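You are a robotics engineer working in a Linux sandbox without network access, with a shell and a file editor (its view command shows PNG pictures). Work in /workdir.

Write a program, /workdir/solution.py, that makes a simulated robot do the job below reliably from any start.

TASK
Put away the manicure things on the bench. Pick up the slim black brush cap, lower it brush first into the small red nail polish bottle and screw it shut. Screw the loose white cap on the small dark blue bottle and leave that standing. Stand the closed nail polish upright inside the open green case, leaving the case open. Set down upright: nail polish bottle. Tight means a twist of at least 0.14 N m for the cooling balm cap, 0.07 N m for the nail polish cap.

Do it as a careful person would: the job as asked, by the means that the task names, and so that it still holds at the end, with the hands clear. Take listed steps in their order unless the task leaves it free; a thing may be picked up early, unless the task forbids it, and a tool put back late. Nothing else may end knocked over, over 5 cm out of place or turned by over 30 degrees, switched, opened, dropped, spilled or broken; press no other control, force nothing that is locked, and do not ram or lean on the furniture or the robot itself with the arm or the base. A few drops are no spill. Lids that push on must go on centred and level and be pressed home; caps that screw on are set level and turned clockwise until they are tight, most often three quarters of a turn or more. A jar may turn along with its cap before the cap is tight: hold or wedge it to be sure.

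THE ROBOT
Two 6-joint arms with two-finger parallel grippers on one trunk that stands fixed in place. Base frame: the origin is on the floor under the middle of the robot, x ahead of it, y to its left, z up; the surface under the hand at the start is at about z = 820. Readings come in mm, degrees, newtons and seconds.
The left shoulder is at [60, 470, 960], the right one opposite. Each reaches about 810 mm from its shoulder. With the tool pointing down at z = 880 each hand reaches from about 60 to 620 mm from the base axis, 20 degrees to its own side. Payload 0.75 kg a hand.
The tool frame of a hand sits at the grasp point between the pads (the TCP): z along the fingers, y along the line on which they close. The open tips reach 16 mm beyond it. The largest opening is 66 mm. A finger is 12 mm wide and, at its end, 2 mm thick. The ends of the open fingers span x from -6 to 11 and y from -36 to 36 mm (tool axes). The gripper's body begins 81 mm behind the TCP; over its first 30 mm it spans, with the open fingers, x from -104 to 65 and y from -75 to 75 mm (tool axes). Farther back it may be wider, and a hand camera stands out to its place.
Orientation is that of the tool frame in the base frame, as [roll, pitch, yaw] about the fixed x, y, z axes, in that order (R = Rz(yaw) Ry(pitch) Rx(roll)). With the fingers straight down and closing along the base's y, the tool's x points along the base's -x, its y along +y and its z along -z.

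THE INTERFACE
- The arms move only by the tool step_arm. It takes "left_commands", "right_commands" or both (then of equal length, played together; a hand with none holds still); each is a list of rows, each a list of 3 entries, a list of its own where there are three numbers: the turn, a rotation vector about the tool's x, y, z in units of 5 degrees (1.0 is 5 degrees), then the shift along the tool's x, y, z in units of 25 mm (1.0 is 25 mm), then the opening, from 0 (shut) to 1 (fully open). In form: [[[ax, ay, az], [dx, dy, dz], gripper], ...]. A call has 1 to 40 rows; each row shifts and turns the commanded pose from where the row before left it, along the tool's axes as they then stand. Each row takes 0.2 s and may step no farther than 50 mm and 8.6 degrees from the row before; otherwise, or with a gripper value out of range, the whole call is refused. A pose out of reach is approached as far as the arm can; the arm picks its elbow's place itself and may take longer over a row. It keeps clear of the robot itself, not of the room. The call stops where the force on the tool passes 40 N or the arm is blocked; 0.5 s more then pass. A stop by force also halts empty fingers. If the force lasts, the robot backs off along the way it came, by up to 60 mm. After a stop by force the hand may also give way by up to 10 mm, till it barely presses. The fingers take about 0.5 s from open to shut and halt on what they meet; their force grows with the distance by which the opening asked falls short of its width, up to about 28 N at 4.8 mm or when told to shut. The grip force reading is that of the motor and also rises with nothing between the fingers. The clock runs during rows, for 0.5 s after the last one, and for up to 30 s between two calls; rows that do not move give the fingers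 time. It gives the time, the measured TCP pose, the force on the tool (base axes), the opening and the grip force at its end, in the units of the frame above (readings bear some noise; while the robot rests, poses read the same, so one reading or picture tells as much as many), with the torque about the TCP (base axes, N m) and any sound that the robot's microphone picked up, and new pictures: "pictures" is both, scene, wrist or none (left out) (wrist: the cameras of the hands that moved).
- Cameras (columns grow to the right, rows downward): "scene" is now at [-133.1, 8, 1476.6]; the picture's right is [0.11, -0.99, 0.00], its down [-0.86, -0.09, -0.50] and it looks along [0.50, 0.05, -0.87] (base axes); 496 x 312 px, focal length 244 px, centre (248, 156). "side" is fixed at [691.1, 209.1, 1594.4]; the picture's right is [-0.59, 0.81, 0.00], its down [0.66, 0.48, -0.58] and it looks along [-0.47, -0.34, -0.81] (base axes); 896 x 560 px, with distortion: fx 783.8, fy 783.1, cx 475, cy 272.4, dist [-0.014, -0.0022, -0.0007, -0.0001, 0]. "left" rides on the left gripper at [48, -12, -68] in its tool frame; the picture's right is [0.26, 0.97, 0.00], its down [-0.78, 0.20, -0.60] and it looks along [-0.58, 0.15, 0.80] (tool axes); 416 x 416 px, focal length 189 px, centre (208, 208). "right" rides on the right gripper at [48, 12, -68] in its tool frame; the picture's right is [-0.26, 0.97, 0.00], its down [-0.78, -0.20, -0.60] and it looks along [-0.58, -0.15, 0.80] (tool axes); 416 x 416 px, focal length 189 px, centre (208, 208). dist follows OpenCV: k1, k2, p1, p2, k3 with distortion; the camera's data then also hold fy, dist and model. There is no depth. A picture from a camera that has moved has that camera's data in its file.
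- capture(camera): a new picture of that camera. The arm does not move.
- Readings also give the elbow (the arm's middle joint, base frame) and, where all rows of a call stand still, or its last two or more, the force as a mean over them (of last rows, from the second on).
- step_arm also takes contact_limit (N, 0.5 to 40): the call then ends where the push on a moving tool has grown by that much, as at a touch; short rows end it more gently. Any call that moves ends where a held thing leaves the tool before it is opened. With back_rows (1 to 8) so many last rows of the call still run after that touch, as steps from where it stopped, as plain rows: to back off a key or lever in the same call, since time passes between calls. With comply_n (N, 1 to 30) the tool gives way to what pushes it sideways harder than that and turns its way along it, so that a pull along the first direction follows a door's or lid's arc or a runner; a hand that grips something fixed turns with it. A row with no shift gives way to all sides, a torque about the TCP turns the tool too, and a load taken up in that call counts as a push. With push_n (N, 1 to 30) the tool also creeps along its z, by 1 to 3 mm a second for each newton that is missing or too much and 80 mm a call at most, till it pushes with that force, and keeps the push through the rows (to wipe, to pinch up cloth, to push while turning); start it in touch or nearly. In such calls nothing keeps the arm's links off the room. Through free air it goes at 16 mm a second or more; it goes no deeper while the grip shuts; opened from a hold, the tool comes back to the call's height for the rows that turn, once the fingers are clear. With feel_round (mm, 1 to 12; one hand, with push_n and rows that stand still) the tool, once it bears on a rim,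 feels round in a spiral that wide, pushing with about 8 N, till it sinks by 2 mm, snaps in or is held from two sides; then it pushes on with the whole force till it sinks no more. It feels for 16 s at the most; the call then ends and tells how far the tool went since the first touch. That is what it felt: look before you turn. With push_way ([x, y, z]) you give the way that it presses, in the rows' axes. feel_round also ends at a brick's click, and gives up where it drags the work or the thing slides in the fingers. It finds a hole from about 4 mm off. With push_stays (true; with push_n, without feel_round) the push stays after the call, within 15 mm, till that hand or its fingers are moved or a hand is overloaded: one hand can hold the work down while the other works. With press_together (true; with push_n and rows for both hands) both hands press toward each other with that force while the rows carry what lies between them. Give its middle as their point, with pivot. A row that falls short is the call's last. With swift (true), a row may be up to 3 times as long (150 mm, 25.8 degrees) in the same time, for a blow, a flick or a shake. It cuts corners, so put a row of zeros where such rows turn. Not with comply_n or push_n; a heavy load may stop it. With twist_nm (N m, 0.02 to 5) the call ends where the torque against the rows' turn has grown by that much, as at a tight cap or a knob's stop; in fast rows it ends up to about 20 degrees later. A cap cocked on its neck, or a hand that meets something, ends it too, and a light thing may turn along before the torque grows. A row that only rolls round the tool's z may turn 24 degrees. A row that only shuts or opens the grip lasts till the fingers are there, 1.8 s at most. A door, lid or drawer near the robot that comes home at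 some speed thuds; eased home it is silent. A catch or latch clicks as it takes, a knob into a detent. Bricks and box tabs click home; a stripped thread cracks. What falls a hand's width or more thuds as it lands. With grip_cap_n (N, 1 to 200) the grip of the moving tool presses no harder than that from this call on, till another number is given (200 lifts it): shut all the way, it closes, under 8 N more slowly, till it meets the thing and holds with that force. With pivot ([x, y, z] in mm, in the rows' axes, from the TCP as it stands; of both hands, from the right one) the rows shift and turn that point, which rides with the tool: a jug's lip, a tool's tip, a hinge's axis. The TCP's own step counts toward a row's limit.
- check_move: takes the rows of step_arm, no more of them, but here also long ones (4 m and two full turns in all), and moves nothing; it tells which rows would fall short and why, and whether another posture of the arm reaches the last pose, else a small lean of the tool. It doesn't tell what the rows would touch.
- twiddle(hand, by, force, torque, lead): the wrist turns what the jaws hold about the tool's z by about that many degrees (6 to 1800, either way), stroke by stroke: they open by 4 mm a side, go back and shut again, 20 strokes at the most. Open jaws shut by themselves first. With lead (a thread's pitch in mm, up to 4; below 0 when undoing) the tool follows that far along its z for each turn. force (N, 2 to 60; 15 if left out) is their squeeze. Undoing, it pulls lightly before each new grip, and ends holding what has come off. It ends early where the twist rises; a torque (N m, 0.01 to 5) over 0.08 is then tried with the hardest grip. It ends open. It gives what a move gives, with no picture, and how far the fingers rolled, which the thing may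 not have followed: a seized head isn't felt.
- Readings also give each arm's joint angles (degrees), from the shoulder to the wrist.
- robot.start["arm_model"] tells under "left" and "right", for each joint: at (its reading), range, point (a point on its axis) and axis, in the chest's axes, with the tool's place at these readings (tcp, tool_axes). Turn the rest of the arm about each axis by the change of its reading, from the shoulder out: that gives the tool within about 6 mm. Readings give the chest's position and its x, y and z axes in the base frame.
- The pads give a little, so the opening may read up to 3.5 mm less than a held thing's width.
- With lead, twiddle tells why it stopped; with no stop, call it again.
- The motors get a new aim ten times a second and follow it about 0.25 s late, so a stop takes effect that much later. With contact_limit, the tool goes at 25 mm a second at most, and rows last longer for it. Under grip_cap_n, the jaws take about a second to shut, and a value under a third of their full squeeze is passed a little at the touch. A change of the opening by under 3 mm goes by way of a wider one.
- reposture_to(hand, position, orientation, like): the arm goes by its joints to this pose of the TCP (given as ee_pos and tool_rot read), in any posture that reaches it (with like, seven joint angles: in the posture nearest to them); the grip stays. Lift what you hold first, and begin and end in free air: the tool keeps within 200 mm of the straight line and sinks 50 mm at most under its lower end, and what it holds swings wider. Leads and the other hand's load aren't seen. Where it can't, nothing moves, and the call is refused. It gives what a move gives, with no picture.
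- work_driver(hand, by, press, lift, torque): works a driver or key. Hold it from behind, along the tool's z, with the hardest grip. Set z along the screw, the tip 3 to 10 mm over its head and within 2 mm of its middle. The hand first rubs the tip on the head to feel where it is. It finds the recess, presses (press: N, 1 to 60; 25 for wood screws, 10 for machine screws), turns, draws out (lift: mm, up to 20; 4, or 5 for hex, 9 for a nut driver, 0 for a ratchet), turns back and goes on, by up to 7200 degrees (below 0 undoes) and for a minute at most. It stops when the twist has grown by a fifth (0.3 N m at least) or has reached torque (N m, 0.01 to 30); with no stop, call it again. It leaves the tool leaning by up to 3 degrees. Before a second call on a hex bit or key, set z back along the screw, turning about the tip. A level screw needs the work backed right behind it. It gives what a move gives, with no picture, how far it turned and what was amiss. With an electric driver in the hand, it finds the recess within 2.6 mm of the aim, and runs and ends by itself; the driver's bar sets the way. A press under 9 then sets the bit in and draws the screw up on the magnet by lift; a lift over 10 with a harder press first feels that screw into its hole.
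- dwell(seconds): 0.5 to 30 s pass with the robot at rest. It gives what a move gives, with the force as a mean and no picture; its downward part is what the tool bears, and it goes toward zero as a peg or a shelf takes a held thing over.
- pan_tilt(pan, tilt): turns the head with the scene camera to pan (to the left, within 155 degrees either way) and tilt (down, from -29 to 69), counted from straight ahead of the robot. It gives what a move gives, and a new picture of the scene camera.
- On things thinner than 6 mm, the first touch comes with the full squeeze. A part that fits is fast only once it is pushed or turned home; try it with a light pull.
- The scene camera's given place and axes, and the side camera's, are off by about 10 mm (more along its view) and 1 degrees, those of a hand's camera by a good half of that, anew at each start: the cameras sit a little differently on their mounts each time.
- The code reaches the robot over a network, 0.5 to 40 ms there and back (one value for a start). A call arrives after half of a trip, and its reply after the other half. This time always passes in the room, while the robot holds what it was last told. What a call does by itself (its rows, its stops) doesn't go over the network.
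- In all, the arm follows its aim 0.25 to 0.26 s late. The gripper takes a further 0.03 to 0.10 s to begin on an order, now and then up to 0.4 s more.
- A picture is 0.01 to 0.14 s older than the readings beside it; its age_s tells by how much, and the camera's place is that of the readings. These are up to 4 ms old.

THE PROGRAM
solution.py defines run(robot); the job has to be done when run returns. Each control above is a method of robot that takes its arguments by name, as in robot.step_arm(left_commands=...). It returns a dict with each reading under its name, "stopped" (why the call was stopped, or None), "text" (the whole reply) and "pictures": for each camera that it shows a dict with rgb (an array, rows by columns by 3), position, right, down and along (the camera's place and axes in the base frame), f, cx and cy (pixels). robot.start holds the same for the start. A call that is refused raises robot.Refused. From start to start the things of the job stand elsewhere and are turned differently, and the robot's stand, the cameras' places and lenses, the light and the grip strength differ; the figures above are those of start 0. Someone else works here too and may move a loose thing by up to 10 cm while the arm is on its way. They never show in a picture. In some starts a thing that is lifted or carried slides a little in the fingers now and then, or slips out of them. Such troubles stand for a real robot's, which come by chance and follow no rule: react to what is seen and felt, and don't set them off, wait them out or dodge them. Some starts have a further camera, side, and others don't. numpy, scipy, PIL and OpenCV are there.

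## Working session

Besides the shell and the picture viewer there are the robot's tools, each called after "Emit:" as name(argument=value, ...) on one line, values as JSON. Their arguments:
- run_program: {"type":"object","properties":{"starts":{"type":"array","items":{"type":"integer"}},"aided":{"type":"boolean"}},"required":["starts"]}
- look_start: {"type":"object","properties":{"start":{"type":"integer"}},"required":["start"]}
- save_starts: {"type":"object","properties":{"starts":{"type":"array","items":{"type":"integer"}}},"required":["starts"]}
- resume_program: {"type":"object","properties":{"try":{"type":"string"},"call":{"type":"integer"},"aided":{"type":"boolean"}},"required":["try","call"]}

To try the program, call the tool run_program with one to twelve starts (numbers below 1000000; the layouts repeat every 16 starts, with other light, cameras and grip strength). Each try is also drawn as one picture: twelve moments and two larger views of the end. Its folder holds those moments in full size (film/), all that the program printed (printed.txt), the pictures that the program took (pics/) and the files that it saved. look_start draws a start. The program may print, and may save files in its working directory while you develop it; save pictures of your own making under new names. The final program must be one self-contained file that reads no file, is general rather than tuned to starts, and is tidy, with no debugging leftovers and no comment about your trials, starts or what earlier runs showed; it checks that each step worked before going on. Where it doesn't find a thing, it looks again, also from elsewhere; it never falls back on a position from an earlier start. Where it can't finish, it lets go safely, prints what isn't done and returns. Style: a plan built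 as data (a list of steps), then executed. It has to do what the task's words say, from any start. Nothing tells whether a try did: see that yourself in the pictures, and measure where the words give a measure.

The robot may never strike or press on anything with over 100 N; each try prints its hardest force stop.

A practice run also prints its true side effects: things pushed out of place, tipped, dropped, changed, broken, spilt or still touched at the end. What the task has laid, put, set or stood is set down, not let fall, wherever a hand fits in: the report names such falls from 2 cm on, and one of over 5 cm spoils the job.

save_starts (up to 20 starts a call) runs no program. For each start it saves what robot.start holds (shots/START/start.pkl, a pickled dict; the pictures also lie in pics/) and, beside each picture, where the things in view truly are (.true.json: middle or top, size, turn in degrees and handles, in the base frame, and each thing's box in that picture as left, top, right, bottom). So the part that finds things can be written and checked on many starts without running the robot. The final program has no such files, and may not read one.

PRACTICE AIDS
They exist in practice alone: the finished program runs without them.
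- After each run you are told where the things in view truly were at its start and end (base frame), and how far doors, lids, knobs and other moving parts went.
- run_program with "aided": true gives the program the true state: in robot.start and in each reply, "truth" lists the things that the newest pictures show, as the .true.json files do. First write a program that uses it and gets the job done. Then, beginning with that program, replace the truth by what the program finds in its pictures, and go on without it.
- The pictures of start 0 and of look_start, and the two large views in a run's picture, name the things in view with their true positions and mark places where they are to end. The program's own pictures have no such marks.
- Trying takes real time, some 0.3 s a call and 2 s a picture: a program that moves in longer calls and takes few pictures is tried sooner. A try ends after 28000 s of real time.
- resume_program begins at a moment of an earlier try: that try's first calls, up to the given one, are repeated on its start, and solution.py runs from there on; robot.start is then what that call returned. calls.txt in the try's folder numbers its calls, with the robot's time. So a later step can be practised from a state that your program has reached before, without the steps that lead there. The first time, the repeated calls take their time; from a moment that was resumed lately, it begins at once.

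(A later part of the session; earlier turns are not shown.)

Emit:
run_program(starts=[136,137,138,139,140,141,142,143])

```text
start 136: the program ran to its end; ended at 420 s after 309 calls; force stops 0; side effects: none; picture: runs/058_start136/film.png
truly, at the start (base frame, mm): nail polish bottle middle [448.0, -132.0, 837.0], turned -64.0 degrees; cooling balm bottle middle [385.0, -86.0, 854.0], turned -59.0 degrees; travel soap case top [372.0, 301.0, 823.0], turned -117.0 degrees; cooling balm cap middle [340.0, 0.0, 829.0], turned -90.0 degrees; travel soap case lid middle [418.0, 278.0, 887.0], turned to 120.0 degrees (shut 0.0, open 140.0); nail polish cap middle [400.0, -200.0, 850.0], turned -90.0 degrees; hand soap pump middle [554.0, 250.0, 975.0], slid to -0.0 (shut 0.0, open 12.0); travel soap case middle [372.0, 301.0, 838.0], turned -117.0 degrees; hand soap bottle middle [565.0, 250.0, 886.0], turned -90.0 degrees; mouthwash cap middle [555.0, 370.0, 982.0], turned -90.0 degrees; gel nail tip middle [640.0, 117.0, 849.0], turned -90.0 degrees; wax pot middle [590.0, -72.0, 864.0], turned -110.0 degrees; gel nail tip middle [640.0, 136.0, 849.0], turned -90.0 degrees; gel nail tip middle [640.0, 155.0, 849.0], turned -90.0 degrees; gel nail tip middle [640.0, 174.0, 849.0], turned -90.0 degrees; lipstick cap middle [540.0, -270.0, 871.0], turned -90.0 degrees
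truly, at the end (base frame, mm): nail polish bottle middle [372.0, 301.0, 841.0], turned -117.0 degrees; cooling balm bottle middle [388.0, -85.0, 854.0], turned 58.0 degrees; travel soap case top [372.0, 301.0, 823.0], turned -117.0 degrees; nail polish cap middle [372.0, 301.0, 862.0], turned 5.0 degrees; travel soap case lid middle [419.0, 277.0, 887.0], turned to 120.1 degrees (shut 0.0, open 140.0); travel soap case middle [372.0, 301.0, 838.0], turned -117.0 degrees; mouthwash cap middle [555.0, 370.0, 982.0], turned -90.0 degrees; mouthwash bottle middle [555.0, 370.0, 904.0], turned -90.0 degrees; hand soap pump middle [554.0, 250.0, 975.0], slid to -0.0 (shut 0.0, open 12.0); towel tongs middle [522.0, -455.0, 828.0], turned -90.0 degrees; lipstick cap middle [540.0, -270.0, 871.0], turned -90.0 degrees; lipstick middle [540.0, -270.0, 853.0], turned -90.0 degrees; sprung arm of the tongs middle [549.0, -470.0, 828.0], turned to 12.0 degrees (shut 0.0, open 12.0); hand soap bottle middle [565.0, 250.0, 886.0], turned -90.0 degrees; toothbrush middle [525.0, 534.0, 827.0], turned -86.0 degrees; cooling balm cap middle [388.0, -85.0, 882.0], turned 42.0 degrees
truly, parts that move: travel soap case lid turns from 0 (shut) to 140 (open) degrees: 120 at the start, 120 to 120.1 on the way, 120.1 at the end; hand soap pump slides from 0 (shut) to 12 (open) mm: -0 at the start, -0 to -0 on the way, -0 at the end; sprung arm of the tongs turns from 0 (shut) to 12 (open) degrees: 12 at the start, 12 to 12 on the way, 12 at the end; toothbrush key slides from 0 (shut) to 3 (open) mm: -0 at the start, -0 to -0 on the way, -0 at the end; wax warmer dial turns from 0 (shut) to 180 (open) degrees: 0 at the start, 0 to 0 on the way, 0 at the end; right bench drawer slides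 from 0 (shut) to 400 (open) mm: 0 at the start, 0 to 0 on the way, 0 at the end; middle bench drawer slides from 0 (shut) to 400 (open) mm: 0 at the start, 0 to 0 on the way, 0 at the end
The job is done.

start 137: the program ran to its end; ended at 419 s after 317 calls; force stops 0; side effects: none; picture: runs/058_start137/film.png
truly, at the start (base frame, mm): nail polish bottle middle [354.0, -38.0, 837.0], turned -63.0 degrees; cooling balm bottle middle [521.0, 130.0, 854.0], turned 171.0 degrees; travel soap case top [368.0, 236.0, 823.0], turned 113.0 degrees; travel soap case lid middle [320.0, 215.0, 887.0], turned to 120.0 degrees (shut 0.0, open 140.0); nail polish cap middle [400.0, -150.0, 850.0], turned -90.0 degrees; travel soap case middle [368.0, 236.0, 838.0], turned 113.0 degrees; cooling balm cap middle [340.0, 50.0, 829.0], turned -90.0 degrees; hand soap pump middle [554.0, 300.0, 975.0], slid to -0.0 (shut 0.0, open 12.0); lipstick cap middle [540.0, -220.0, 871.0], turned -90.0 degrees; hand soap bottle middle [565.0, 300.0, 886.0], turned -90.0 degrees; mouthwash cap middle [555.0, 420.0, 982.0], turned -90.0 degrees; lipstick middle [540.0, -220.0, 853.0], turned -90.0 degrees; makeup sponge middle [555.0, -150.0, 834.0]; mouthwash bottle middle [555.0, 420.0, 904.0], turned -90.0 degrees; wax pot middle [590.0, -22.0, 864.0], turned -110.0 degrees; nail tip stand middle [640.0, 205.0, 833.0], turned -90.0 degrees
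truly, at the end (base frame, mm): nail polish bottle middle [371.0, 237.0, 841.0], turned -52.0 degrees; cooling balm bottle middle [523.0, 130.0, 854.0], turned -44.0 degrees; travel soap case top [368.0, 236.0, 823.0], turned 113.0 degrees; travel soap case lid middle [321.0, 215.0, 887.0], turned to 120.1 degrees (shut 0.0, open 140.0); nail polish cap middle [371.0, 237.0, 862.0], turned -79.0 degrees; travel soap case middle [368.0, 236.0, 838.0], turned 113.0 degrees; mouthwash cap middle [555.0, 420.0, 982.0], turned -90.0 degrees; hand soap pump middle [554.0, 300.0, 975.0], slid to -0.0 (shut 0.0, open 12.0); mouthwash bottle middle [555.0, 420.0, 904.0], turned -90.0 degrees; towel tongs middle [522.0, -405.0, 828.0], turned -90.0 degrees; hand soap bottle middle [565.0, 300.0, 886.0], turned -90.0 degrees; sprung arm of the tongs middle [549.0, -420.0, 828.0], turned to 12.0 degrees (shut 0.0, open 12.0); lipstick cap middle [540.0, -220.0, 871.0], turned -90.0 degrees; lipstick middle [540.0, -220.0, 853.0], turned -90.0 degrees; cooling balm cap middle [523.0, 130.0, 882.0], turned -4.0 degrees; toothbrush middle [525.0, 584.0, 827.0], turned -86.0 degrees
truly, parts that move: travel soap case lid turns from 0 (shut) to 140 (open) degrees: 120 at the start, 120 to 120.1 on the way, 120.1 at the end; hand soap pump slides from 0 (shut) to 12 (open) mm: -0 at the start, -0 to -0 on the way, -0 at the end; sprung arm of the tongs turns from 0 (shut) to 12 (open) degrees: 12 at the start, 12 to 12 on the way, 12 at the end; right bench drawer slides from 0 (shut) to 400 (open) mm: 0 at the start, 0 to 0 on the way, 0 at the end; toothbrush key slides from 0 (shut) to 3 (open) mm: -0 at the start, -0 to -0 on the way, -0 at the end; middle bench drawer slides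 from 0 (shut) to 400 (open) mm: 0 at the start, 0 to 0 on the way, 0 at the end; wax warmer dial turns from 0 (shut) to 180 (open) degrees: 0 at the start, 0 to 0 on the way, 0 at the end; nail lamp key slides from 0 (shut) to 3 (open) mm: -0 at the start, -0 to -0 on the way, -0 at the end
The job is done.

start 138: the program ran to its end; ended at 520 s after 385 calls; force stops 0; side effects: none; picture: runs/058_start138/film.png
truly, at the start (base frame, mm): nail polish bottle middle [456.0, -208.0, 837.0], turned -121.0 degrees; cooling balm bottle middle [338.0, 62.0, 854.0], turned -95.0 degrees; travel soap case top [321.0, 280.0, 823.0], turned -39.0 degrees; nail polish cap middle [400.0, -200.0, 850.0], turned -90.0 degrees; cooling balm cap middle [340.0, 0.0, 829.0], turned -90.0 degrees; travel soap case lid middle [354.0, 320.0, 887.0], turned to 120.0 degrees (shut 0.0, open 140.0); travel soap case middle [321.0, 280.0, 838.0], turned -39.0 degrees; hand soap pump middle [554.0, 250.0, 975.0], slid to -0.0 (shut 0.0, open 12.0); lipstick cap middle [540.0, -270.0, 871.0], turned -90.0 degrees; makeup sponge middle [555.0, -200.0, 834.0]; wax pot middle [590.0, -72.0, 864.0], turned -110.0 degrees; mouthwash cap middle [555.0, 370.0, 982.0], turned -90.0 degrees; lipstick middle [540.0, -270.0, 853.0], turned -90.0 degrees; hand soap bottle middle [565.0, 250.0, 886.0], turned -90.0 degrees; mouthwash bottle middle [555.0, 370.0, 904.0], turned -90.0 degrees; face cream lid middle [680.0, -220.0, 866.0], turned -90.0 degrees
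truly, at the end (base frame, mm): nail polish bottle middle [320.0, 277.0, 841.0], turned 170.0 degrees; cooling balm bottle middle [338.0, 67.0, 854.0], turned 36.0 degrees; travel soap case top [321.0, 280.0, 823.0], turned -39.0 degrees; travel soap case lid middle [354.0, 320.0, 887.0], turned to 120.1 degrees (shut 0.0, open 140.0); nail polish cap middle [320.0, 277.0, 862.0], turned 143.0 degrees; travel soap case middle [321.0, 280.0, 838.0], turned -39.0 degrees; mouthwash cap middle [555.0, 370.0, 982.0], turned -90.0 degrees; mouthwash bottle middle [555.0, 370.0, 904.0], turned -90.0 degrees; hand soap pump middle [554.0, 250.0, 975.0], slid to -0.0 (shut 0.0, open 12.0); towel tongs middle [522.0, -455.0, 828.0], turned -90.0 degrees; lipstick cap middle [540.0, -270.0, 871.0], turned -90.0 degrees; lipstick middle [540.0, -270.0, 853.0], turned -90.0 degrees; hand soap bottle middle [565.0, 250.0, 886.0], turned -90.0 degrees; sprung arm of the tongs middle [549.0, -470.0, 828.0], turned to 12.0 degrees (shut 0.0, open 12.0); toothbrush middle [525.0, 534.0, 827.0], turned -86.0 degrees; cooling balm cap middle [338.0, 67.0, 882.0], turned 175.0 degrees
truly, parts that move: travel soap case lid turns from 0 (shut) to 140 (open) degrees: 120 at the start, 120 to 120.1 on the way, 120.1 at the end; hand soap pump slides from 0 (shut) to 12 (open) mm: -0 at the start, -0 to -0 on the way, -0 at the end; sprung arm of the tongs turns from 0 (shut) to 12 (open) degrees: 12 at the start, 12 to 12 on the way, 12 at the end; toothbrush key slides from 0 (shut) to 3 (open) mm: -0 at the start, -0 to -0 on the way, -0 at the end; right bench drawer slides from 0 (shut) to 400 (open) mm: 0 at the start, 0 to 0 on the way, 0 at the end; wax warmer dial turns from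 0 (shut) to 180 (open) degrees: 0 at the start, 0 to 0 on the way, 0 at the end; straightener arm turns from -9 (shut) to 0 (open) degrees: -9 at the start, -9 to -9 on the way, -9 at the end; middle bench drawer slides from 0 (shut) to 400 (open) mm: 0 at the start, 0 to 0 on the way, 0 at the end
Could not set the nail polish down: a move was stopped in row 10 (right hand): the held thing left the tool; the commanded pose is now the measured one.
Could not stand the nail polish in the case: seen from nearby, the nail polish needs another grasp.
Could not stand the nail polish in the case: a move was stopped in row 2 (left hand): the held thing left the tool; the commanded pose is now the measured one.
The job is done.

start 139: the program ran to its end; ended at 436 s after 319 calls; force stops 0; side effects: none; picture: runs/058_start139/film.png
truly, at the start (base frame, mm): nail polish bottle middle [451.0, -138.0, 837.0], turned 150.0 degrees; cooling balm bottle middle [520.0, -59.0, 854.0], turned 14.0 degrees; travel soap case top [399.0, 128.0, 823.0], turned -104.0 degrees; travel soap case lid middle [449.0, 115.0, 887.0], turned to 120.0 degrees (shut 0.0, open 140.0); nail polish cap middle [450.0, -250.0, 850.0], turned -90.0 degrees; travel soap case middle [399.0, 128.0, 838.0], turned -104.0 degrees; cooling balm cap middle [390.0, -50.0, 829.0], turned -90.0 degrees; hand soap pump middle [604.0, 200.0, 975.0], slid to -0.0 (shut 0.0, open 12.0); lipstick cap middle [590.0, -320.0, 871.0], turned -90.0 degrees; lipstick middle [590.0, -320.0, 853.0], turned -90.0 degrees; makeup sponge middle [605.0, -250.0, 834.0]; hand soap bottle middle [615.0, 200.0, 886.0], turned -90.0 degrees; mouthwash cap middle [605.0, 320.0, 982.0], turned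 -90.0 degrees; mouthwash bottle middle [605.0, 320.0, 904.0], turned -90.0 degrees; wax pot middle [640.0, -122.0, 864.0], turned -110.0 degrees; towel tongs middle [572.0, -505.0, 828.0], turned -90.0 degrees
truly, at the end (base frame, mm): nail polish bottle middle [397.0, 128.0, 841.0], turned -93.0 degrees; cooling balm bottle middle [506.0, -60.0, 854.0], turned -163.0 degrees; travel soap case top [399.0, 128.0, 823.0], turned -104.0 degrees; nail polish cap middle [397.0, 128.0, 862.0], turned 19.0 degrees; mouthwash cap middle [605.0, 320.0, 982.0], turned -90.0 degrees; travel soap case middle [399.0, 128.0, 838.0], turned -104.0 degrees; lipstick cap middle [590.0, -320.0, 871.0], turned -90.0 degrees; travel soap case lid middle [450.0, 115.0, 887.0], turned to 120.1 degrees (shut 0.0, open 140.0); mouthwash bottle middle [605.0, 320.0, 904.0], turned -90.0 degrees; lipstick middle [590.0, -320.0, 853.0], turned -90.0 degrees; towel tongs middle [572.0, -505.0, 828.0], turned -90.0 degrees; toothbrush middle [575.0, 484.0, 827.0], turned -86.0 degrees; hand soap pump middle [604.0, 200.0, 975.0], slid to -0.0 (shut 0.0, open 12.0); makeup sponge middle [605.0, -250.0, 834.0]; sprung arm of the tongs middle [599.0, -520.0, 828.0], turned to 12.0 degrees (shut 0.0, open 12.0); hand soap bottle middle [615.0, 200.0, 886.0], turned -90.0 degrees
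truly, parts that move: travel soap case lid turns from 0 (shut) to 140 (open) degrees: 120 at the start, 120 to 120.1 on the way, 120.1 at the end; hand soap pump slides from 0 (shut) to 12 (open) mm: -0 at the start, -0 to -0 on the way, -0 at the end; sprung arm of the tongs turns from 0 (shut) to 12 (open) degrees: 12 at the start, 12 to 12 on the way, 12 at the end; middle bench drawer slides from 0 (shut) to 400 (open) mm: 0 at the start, 0 to 0 on the way, 0 at the end; toothbrush key slides from 0 (shut) to 3 (open) mm: -0 at the start, -0 to -0 on the way, -0 at the end; wax warmer dial turns from 0 (shut) to 180 (open) degrees: 0 at the start, 0 to 0 on the way, 0 at the end; right bench drawer slides from 0 (shut) to 400 (open) mm: 0 at the start, 0 to 0 on the way, 0 at the end
Could not make room for the nail polish: the nail polish is not as it was.
Could not lower the brush cap into the nail polish: the nail polish is not as it was.
The job is done.

start 140: the program ran to its end; ended at 413 s after 287 calls; force stops 0; side effects: none; picture: runs/058_start140/film.png
truly, at the start (base frame, mm): nail polish bottle middle [482.0, -19.0, 837.0], turned -114.0 degrees; cooling balm bottle middle [432.0, 70.0, 854.0], turned -112.0 degrees; travel soap case top [335.0, 241.0, 823.0], turned 16.0 degrees; travel soap case lid middle [321.0, 291.0, 887.0], turned to 120.0 degrees (shut 0.0, open 140.0); nail polish cap middle [400.0, -200.0, 850.0], turned -90.0 degrees; hand soap pump middle [554.0, 250.0, 975.0], slid to -0.0 (shut 0.0, open 12.0); travel soap case middle [335.0, 241.0, 838.0], turned 16.0 degrees; cooling balm cap middle [340.0, 0.0, 829.0], turned -90.0 degrees; mouthwash cap middle [555.0, 370.0, 982.0], turned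 -90.0 degrees; hand soap bottle middle [565.0, 250.0, 886.0], turned -90.0 degrees; mouthwash bottle middle [555.0, 370.0, 904.0], turned -90.0 degrees; lipstick cap middle [540.0, -270.0, 871.0], turned -90.0 degrees; makeup sponge middle [555.0, -200.0, 834.0]; lipstick middle [540.0, -270.0, 853.0], turned -90.0 degrees; gel nail tip middle [640.0, 193.0, 849.0], turned -90.0 degrees; gel nail tip middle [640.0, 174.0, 849.0], turned -90.0 degrees
truly, at the end (base frame, mm): nail polish bottle middle [337.0, 237.0, 841.0], turned -30.0 degrees; cooling balm bottle middle [434.0, 68.0, 854.0], turned 2.0 degrees; travel soap case top [335.0, 241.0, 823.0], turned 16.0 degrees; travel soap case lid middle [321.0, 291.0, 887.0], turned to 120.1 degrees (shut 0.0, open 140.0); nail polish cap middle [337.0, 237.0, 862.0], turned 16.0 degrees; travel soap case middle [335.0, 241.0, 838.0], turned 16.0 degrees; mouthwash cap middle [555.0, 370.0, 982.0], turned -90.0 degrees; mouthwash bottle middle [555.0, 370.0, 904.0], turned -90.0 degrees; hand soap pump middle [554.0, 250.0, 975.0], slid to -0.0 (shut 0.0, open 12.0); towel tongs middle [522.0, -455.0, 828.0], turned -90.0 degrees; lipstick cap middle [540.0, -270.0, 871.0], turned -90.0 degrees; lipstick middle [540.0, -270.0, 853.0], turned -90.0 degrees; hand soap bottle middle [565.0, 250.0, 886.0], turned -90.0 degrees; sprung arm of the tongs middle [549.0, -470.0, 828.0], turned to 12.0 degrees (shut 0.0, open 12.0); toothbrush middle [525.0, 534.0, 827.0], turned -86.0 degrees; cooling balm cap middle [434.0, 68.0, 882.0], turned -65.0 degrees
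truly, parts that move: travel soap case lid turns from 0 (shut) to 140 (open) degrees: 120 at the start, 120 to 120.1 on the way, 120.1 at the end; hand soap pump slides from 0 (shut) to 12 (open) mm: -0 at the start, -0 to -0 on the way, -0 at the end; sprung arm of the tongs turns from 0 (shut) to 12 (open) degrees: 12 at the start, 12 to 12 on the way, 12 at the end; toothbrush key slides from 0 (shut) to 3 (open) mm: -0 at the start, -0 to -0 on the way, -0 at the end; middle bench drawer slides from 0 (shut) to 400 (open) mm: 0 at the start, 0 to 0 on the way, 0 at the end; wax warmer dial turns from 0 (shut) to 180 (open) degrees: 0 at the start, 0 to 0 on the way, 0 at the end; right bench drawer slides from 0 (shut) to 400 (open) mm: 0 at the start, 0 to 0 on the way, 0 at the end
The job is done.

start 141: the program ran to its end; ended at 446 s after 334 calls; force stops 0; side effects: none; picture: runs/058_start141/film.png
truly, at the start (base frame, mm): nail polish bottle middle [401.0, -118.0, 837.0], turned -95.0 degrees; cooling balm bottle middle [453.0, -19.0, 854.0], turned 22.0 degrees; travel soap case top [462.0, 285.0, 823.0], turned -84.0 degrees; nail polish cap middle [400.0, -200.0, 850.0], turned -90.0 degrees; cooling balm cap middle [340.0, 0.0, 829.0], turned -90.0 degrees; hand soap pump middle [554.0, 250.0, 975.0], slid to -0.0 (shut 0.0, open 12.0); travel soap case lid middle [514.0, 290.0, 887.0], turned to 120.0 degrees (shut 0.0, open 140.0); travel soap case middle [462.0, 285.0, 838.0], turned -84.0 degrees; lipstick cap middle [540.0, -270.0, 871.0], turned -90.0 degrees; hand soap bottle middle [565.0, 250.0, 886.0], turned -90.0 degrees; mouthwash cap middle [555.0, 370.0, 982.0], turned -90.0 degrees; makeup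 sponge middle [555.0, -200.0, 834.0]; lipstick middle [540.0, -270.0, 853.0], turned -90.0 degrees; wax pot middle [590.0, -72.0, 864.0], turned -110.0 degrees; mouthwash bottle middle [555.0, 370.0, 904.0], turned -90.0 degrees; gel nail tip middle [640.0, 174.0, 849.0], turned -90.0 degrees
truly, at the end (base frame, mm): nail polish bottle middle [461.0, 285.0, 841.0], turned 59.0 degrees; cooling balm bottle middle [454.0, -18.0, 854.0], turned -83.0 degrees; travel soap case top [462.0, 285.0, 823.0], turned -84.0 degrees; nail polish cap middle [461.0, 285.0, 862.0], turned 52.0 degrees; mouthwash cap middle [555.0, 370.0, 982.0], turned -90.0 degrees; travel soap case middle [462.0, 285.0, 838.0], turned -84.0 degrees; travel soap case lid middle [514.0, 290.0, 887.0], turned to 120.1 degrees (shut 0.0, open 140.0); hand soap pump middle [554.0, 250.0, 975.0], slid to -0.0 (shut 0.0, open 12.0); mouthwash bottle middle [555.0, 370.0, 904.0], turned -90.0 degrees; towel tongs middle [522.0, -455.0, 828.0], turned -90.0 degrees; lipstick cap middle [540.0, -270.0, 871.0], turned -90.0 degrees; hand soap bottle middle [565.0, 250.0, 886.0], turned -90.0 degrees; lipstick middle [540.0, -270.0, 853.0], turned -90.0 degrees; sprung arm of the tongs middle [548.0, -470.0, 828.0], turned to 12.0 degrees (shut 0.0, open 12.0); toothbrush middle [525.0, 534.0, 827.0], turned -86.0 degrees; toothbrush key middle [653.0, 350.0, 920.0], slid to -0.0 (shut 0.0, open 3.0)
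truly, parts that move: hand soap pump slides from 0 (shut) to 12 (open) mm: -0 at the start, -0 to -0 on the way, -0 at the end; travel soap case lid turns from 0 (shut) to 140 (open) degrees: 120 at the start, 120 to 120.1 on the way, 120.1 at the end; sprung arm of the tongs turns from 0 (shut) to 12 (open) degrees: 12 at the start, 12 to 12 on the way, 12 at the end; toothbrush key slides from 0 (shut) to 3 (open) mm: -0 at the start, -0 to -0 on the way, -0 at the end; right bench drawer slides from 0 (shut) to 400 (open) mm: 0 at the start, 0 to 0 on the way, 0 at the end; middle bench drawer slides from 0 (shut) to 400 (open) mm: 0 at the start, 0 to 0 on the way, 0 at the end; straightener arm turns from -9 (shut) to 0 (open) degrees: -9 at the start, -9 to -9 on the way, -9 at the end; wax warmer dial turns from 0 (shut) to 180 (open) degrees: 0 at the start, 0 to 0 on the way, 0 at the end
The job is done.

start 142: the program ran to its end; ended at 415 s after 302 calls; force stops 0; side effects: none; picture: runs/058_start142/film.png
truly, at the start (base frame, mm): nail polish bottle middle [391.0, -90.0, 837.0], turned -164.0 degrees; cooling balm bottle middle [485.0, 161.0, 854.0], turned -166.0 degrees; travel soap case top [435.0, 19.0, 823.0], turned 24.0 degrees; travel soap case lid middle [414.0, 66.0, 887.0], turned to 120.0 degrees (shut 0.0, open 140.0); hand soap pump middle [554.0, 250.0, 975.0], slid to -0.0 (shut 0.0, open 12.0); nail polish cap middle [400.0, -200.0, 850.0], turned -90.0 degrees; cooling balm cap middle [340.0, 0.0, 829.0], turned -90.0 degrees; mouthwash cap middle [555.0, 370.0, 982.0], turned -90.0 degrees; travel soap case middle [435.0, 19.0, 838.0], turned 24.0 degrees; hand soap bottle middle [565.0, 250.0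, 886.0], turned -90.0 degrees; mouthwash bottle middle [555.0, 370.0, 904.0], turned -90.0 degrees; lipstick cap middle [540.0, -270.0, 871.0], turned -90.0 degrees; toothbrush key middle [653.0, 285.0, 920.0], slid to -0.0 (shut 0.0, open 3.0); makeup sponge middle [555.0, -200.0, 834.0]; lipstick middle [540.0, -270.0, 853.0], turned -90.0 degrees; gel nail tip middle [640.0, 174.0, 849.0], turned -90.0 degrees
truly, at the end (base frame, mm): nail polish bottle middle [439.0, 20.0, 841.0], turned -88.0 degrees; cooling balm bottle middle [480.0, 164.0, 854.0], turned 10.0 degrees; travel soap case top [435.0, 19.0, 823.0], turned 24.0 degrees; mouthwash cap middle [555.0, 370.0, 982.0], turned -90.0 degrees; mouthwash bottle middle [555.0, 370.0, 904.0], turned -90.0 degrees; hand soap pump middle [554.0, 250.0, 975.0], slid to -0.0 (shut 0.0, open 12.0); towel tongs middle [522.0, -455.0, 828.0], turned -90.0 degrees; cooling balm cap middle [480.0, 164.0, 882.0], turned -103.0 degrees; lipstick cap middle [540.0, -270.0, 871.0], turned -90.0 degrees; lipstick middle [540.0, -270.0, 853.0], turned -90.0 degrees; hand soap bottle middle [565.0, 250.0, 886.0], turned -90.0 degrees; sprung arm of the tongs middle [549.0, -470.0, 828.0], turned to 12.0 degrees (shut 0.0, open 12.0); toothbrush middle [525.0, 534.0, 827.0], turned -86.0 degrees; travel soap case lid middle [414.0, 66.0, 887.0], turned to 120.1 degrees (shut 0.0, open 140.0); makeup sponge middle [555.0, -200.0, 834.0]; toothbrush key middle [653.0, 285.0, 920.0], slid to -0.0 (shut 0.0, open 3.0)
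truly, parts that move: travel soap case lid turns from 0 (shut) to 140 (open) degrees: 120 at the start, 120 to 120.1 on the way, 120.1 at the end; hand soap pump slides from 0 (shut) to 12 (open) mm: -0 at the start, -0 to -0 on the way, -0 at the end; toothbrush key slides from 0 (shut) to 3 (open) mm: -0 at the start, -0 to -0 on the way, -0 at the end; sprung arm of the tongs turns from 0 (shut) to 12 (open) degrees: 12 at the start, 12 to 12 on the way, 12 at the end; right bench drawer slides from 0 (shut) to 400 (open) mm: 0 at the start, 0 to 0 on the way, 0 at the end; wax warmer dial turns from 0 (shut) to 180 (open) degrees: 0 at the start, 0 to 0 on the way, 0 at the end; middle bench drawer slides from 0 (shut) to 400 (open) mm: 0 at the start, 0 to 0 on the way, 0 at the end
The job is done.

start 143: the program ran to its end; ended at 380 s after 285 calls; force stops 0; side effects: none; picture: runs/058_start143/film.png
truly, at the start (base frame, mm): nail polish bottle middle [353.0, -252.0, 837.0], turned 101.0 degrees; cooling balm bottle middle [445.0, -87.0, 854.0], turned 49.0 degrees; travel soap case top [268.0, 111.0, 823.0], turned 10.0 degrees; travel soap case lid middle [259.0, 162.0, 887.0], turned to 120.0 degrees (shut 0.0, open 140.0); nail polish cap middle [400.0, -250.0, 850.0], turned -90.0 degrees; travel soap case middle [268.0, 111.0, 838.0], turned 10.0 degrees; cooling balm cap middle [340.0, -50.0, 829.0], turned -90.0 degrees; hand soap pump middle [554.0, 200.0, 975.0], slid to -0.0 (shut 0.0, open 12.0); lipstick cap middle [540.0, -320.0, 871.0], turned -90.0 degrees; hand soap bottle middle [565.0, 200.0, 886.0], turned -90.0 degrees; lipstick middle [540.0, -320.0, 853.0], turned -90.0 degrees; makeup sponge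 middle [555.0, -250.0, 834.0]; mouthwash cap middle [555.0, 320.0, 982.0], turned -90.0 degrees; gel nail tip middle [640.0, 67.0, 849.0], turned -90.0 degrees; gel nail tip middle [640.0, 86.0, 849.0], turned -90.0 degrees; gel nail tip middle [640.0, 105.0, 849.0], turned -90.0 degrees
truly, at the end (base frame, mm): nail polish bottle middle [268.0, 107.0, 841.0], turned -46.0 degrees; cooling balm bottle middle [448.0, -84.0, 854.0], turned -147.0 degrees; travel soap case top [268.0, 111.0, 823.0], turned 10.0 degrees; travel soap case lid middle [259.0, 162.0, 887.0], turned to 120.1 degrees (shut 0.0, open 140.0); mouthwash cap middle [555.0, 320.0, 982.0], turned -90.0 degrees; lipstick cap middle [540.0, -320.0, 871.0], turned -90.0 degrees; mouthwash bottle middle [555.0, 320.0, 904.0], turned -90.0 degrees; lipstick middle [540.0, -320.0, 853.0], turned -90.0 degrees; nail polish cap middle [268.0, 107.0, 862.0], turned 107.0 degrees; towel tongs middle [522.0, -505.0, 828.0], turned -90.0 degrees; hand soap pump middle [554.0, 200.0, 975.0], slid to -0.0 (shut 0.0, open 12.0); toothbrush middle [525.0, 484.0, 827.0], turned -86.0 degrees; travel soap case middle [268.0, 111.0, 838.0], turned 10.0 degrees; makeup sponge middle [555.0, -250.0, 834.0]; sprung arm of the tongs middle [549.0, -520.0, 828.0], turned to 12.0 degrees (shut 0.0, open 12.0); cooling balm cap middle [448.0, -84.0, 882.0], turned -47.0 degrees
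truly, parts that move: travel soap case lid turns from 0 (shut) to 140 (open) degrees: 120 at the start, 120 to 120.1 on the way, 120.1 at the end; hand soap pump slides from 0 (shut) to 12 (open) mm: -0 at the start, -0 to -0 on the way, -0 at the end; sprung arm of the tongs turns from 0 (shut) to 12 (open) degrees: 12 at the start, 12 to 12 on the way, 12 at the end; toothbrush key slides from 0 (shut) to 3 (open) mm: -0 at the start, -0 to -0 on the way, -0 at the end; right bench drawer slides from 0 (shut) to 400 (open) mm: 0 at the start, 0 to 0 on the way, 0 at the end; middle bench drawer slides from 0 (shut) to 400 (open) mm: 0 at the start, 0 to 0 on the way, 0 at the end; wax warmer dial turns from 0 (shut) to 180 (open) degrees: 0 at the start, 0 to 0 on the way, 0 at the end
Could not lower the brush cap into the nail polish: the nail polish is not as it was.
The job is done.
```

```bash
cd /workdir; cat dev/endview.py; for s in 138 139 143; do echo $s: $(ls runs/058_start$s/pics | grep png | sed 's/.png//; s/_left/l/; s/_right/r/' | tail -n +21); done
```

```text
import sys,glob,json,cv2,numpy as np
# endview.py RUN start:bx,by,px,py ...
run=sys.argv[1]; rows=[[],[]]
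for a in sys.argv[2:]:
    s,v=a.split(':'); bx,by,px,py=map(float,v.split(','))
    F=[f for f in sorted(glob.glob(f'/workdir/runs/{run}_start{s}/pics/*.json'),key=lambda f:int(f.split('/')[-1].split('_')[0])) if f.count('.')==1][-14:]
    for k,P in enumerate((np.array([bx,by,860.]),np.array([px,py,858.]))):
        best=None
        for f in F:
            j=json.load(open(f)); d=P-j['position']; z=d@j['along']; u=np.array([d@j['right'],d@j['down']])/z*j['f']+[j['cx'],j['cy']]
            el=np.degrees(np.arcsin(-d[2]/np.linalg.norm(d)))
            if z>0 and 45<u[0]<370 and 45<u[1]<215:
                c=np.linalg.norm(d)+4*abs(el-55)
                if best is None or c<best[0]: best=(c,f,u,z)
        if best:
            _,f,u,z=best; im=cv2.imread(f[:-5]+'.png'); sc=190/(125*189/z)
            im=cv2.warpAffine(im,np.array([[-sc,0,95+sc*u[0]],[0,-sc,95+sc*u[1]]]),(190,190),flags=cv2.INTER_CUBIC)
        else: im=np.zeros((190,190,3),np.uint8)
        cv2.putText(im,s,(2,14),0,.5,(255,0,255),1); rows[k].append(im)
cv2.imwrite('/workdir/v/a.png',np.vstack([np.hstack(r) for r in rows]))
138: 031r 042r 054r 057r 072r 075r 076l 086r 087l 099r 100l 108r 109l 117r 118l 138r 139l 170l 171r 173l 174r 176l 177r 179l 180r 182l 183r 186l 187r 189l 190r 194r 205r 206l 227l 236l 239l 255l 257l 258r 263l 264r 274l 275r 282l 283r 290l 291r 332l 343l 345l 347l 359l 360r 362l 363r 365l 366r 368l 369r 372l 373r 375l 376r 378l 379r 382l 392l 402l 405l 406r 408l 409r 411l 412r 414l 415r 418l 419r 421l 422r 424l 425r
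139: 032r 034r 045r 049l 051l 053l 056l 058l 060l 063l 067r 070r 071l 075r 076l 082r 083l 094r 095l 103r 104l 112r 113l 146r 156r 158r 171r 180r 183r 195r 197r 198l 203r 204l 212r 213l 221r 222l 228r 229l 272r 282r 284r 294r 304r 308l 320l 331l 334l 335r 337l 338r 340l 341r 344l 345r 347l 348r 350l 351r 353l 354r
143: 031r 044r 046r 049r 050l 054r 055l 067r 068l 075r 076l 084r 085l 122r 132r 134r 152r 164r 166r 181r 183r 184l 194r 195l 202r 203l 211r 212l 218r 219l 258r 267r 271l 284l 294l 298l 299r 301l 302r 304l 305r 307l 308r 310l 311r 313l 314r 316l 317r
```

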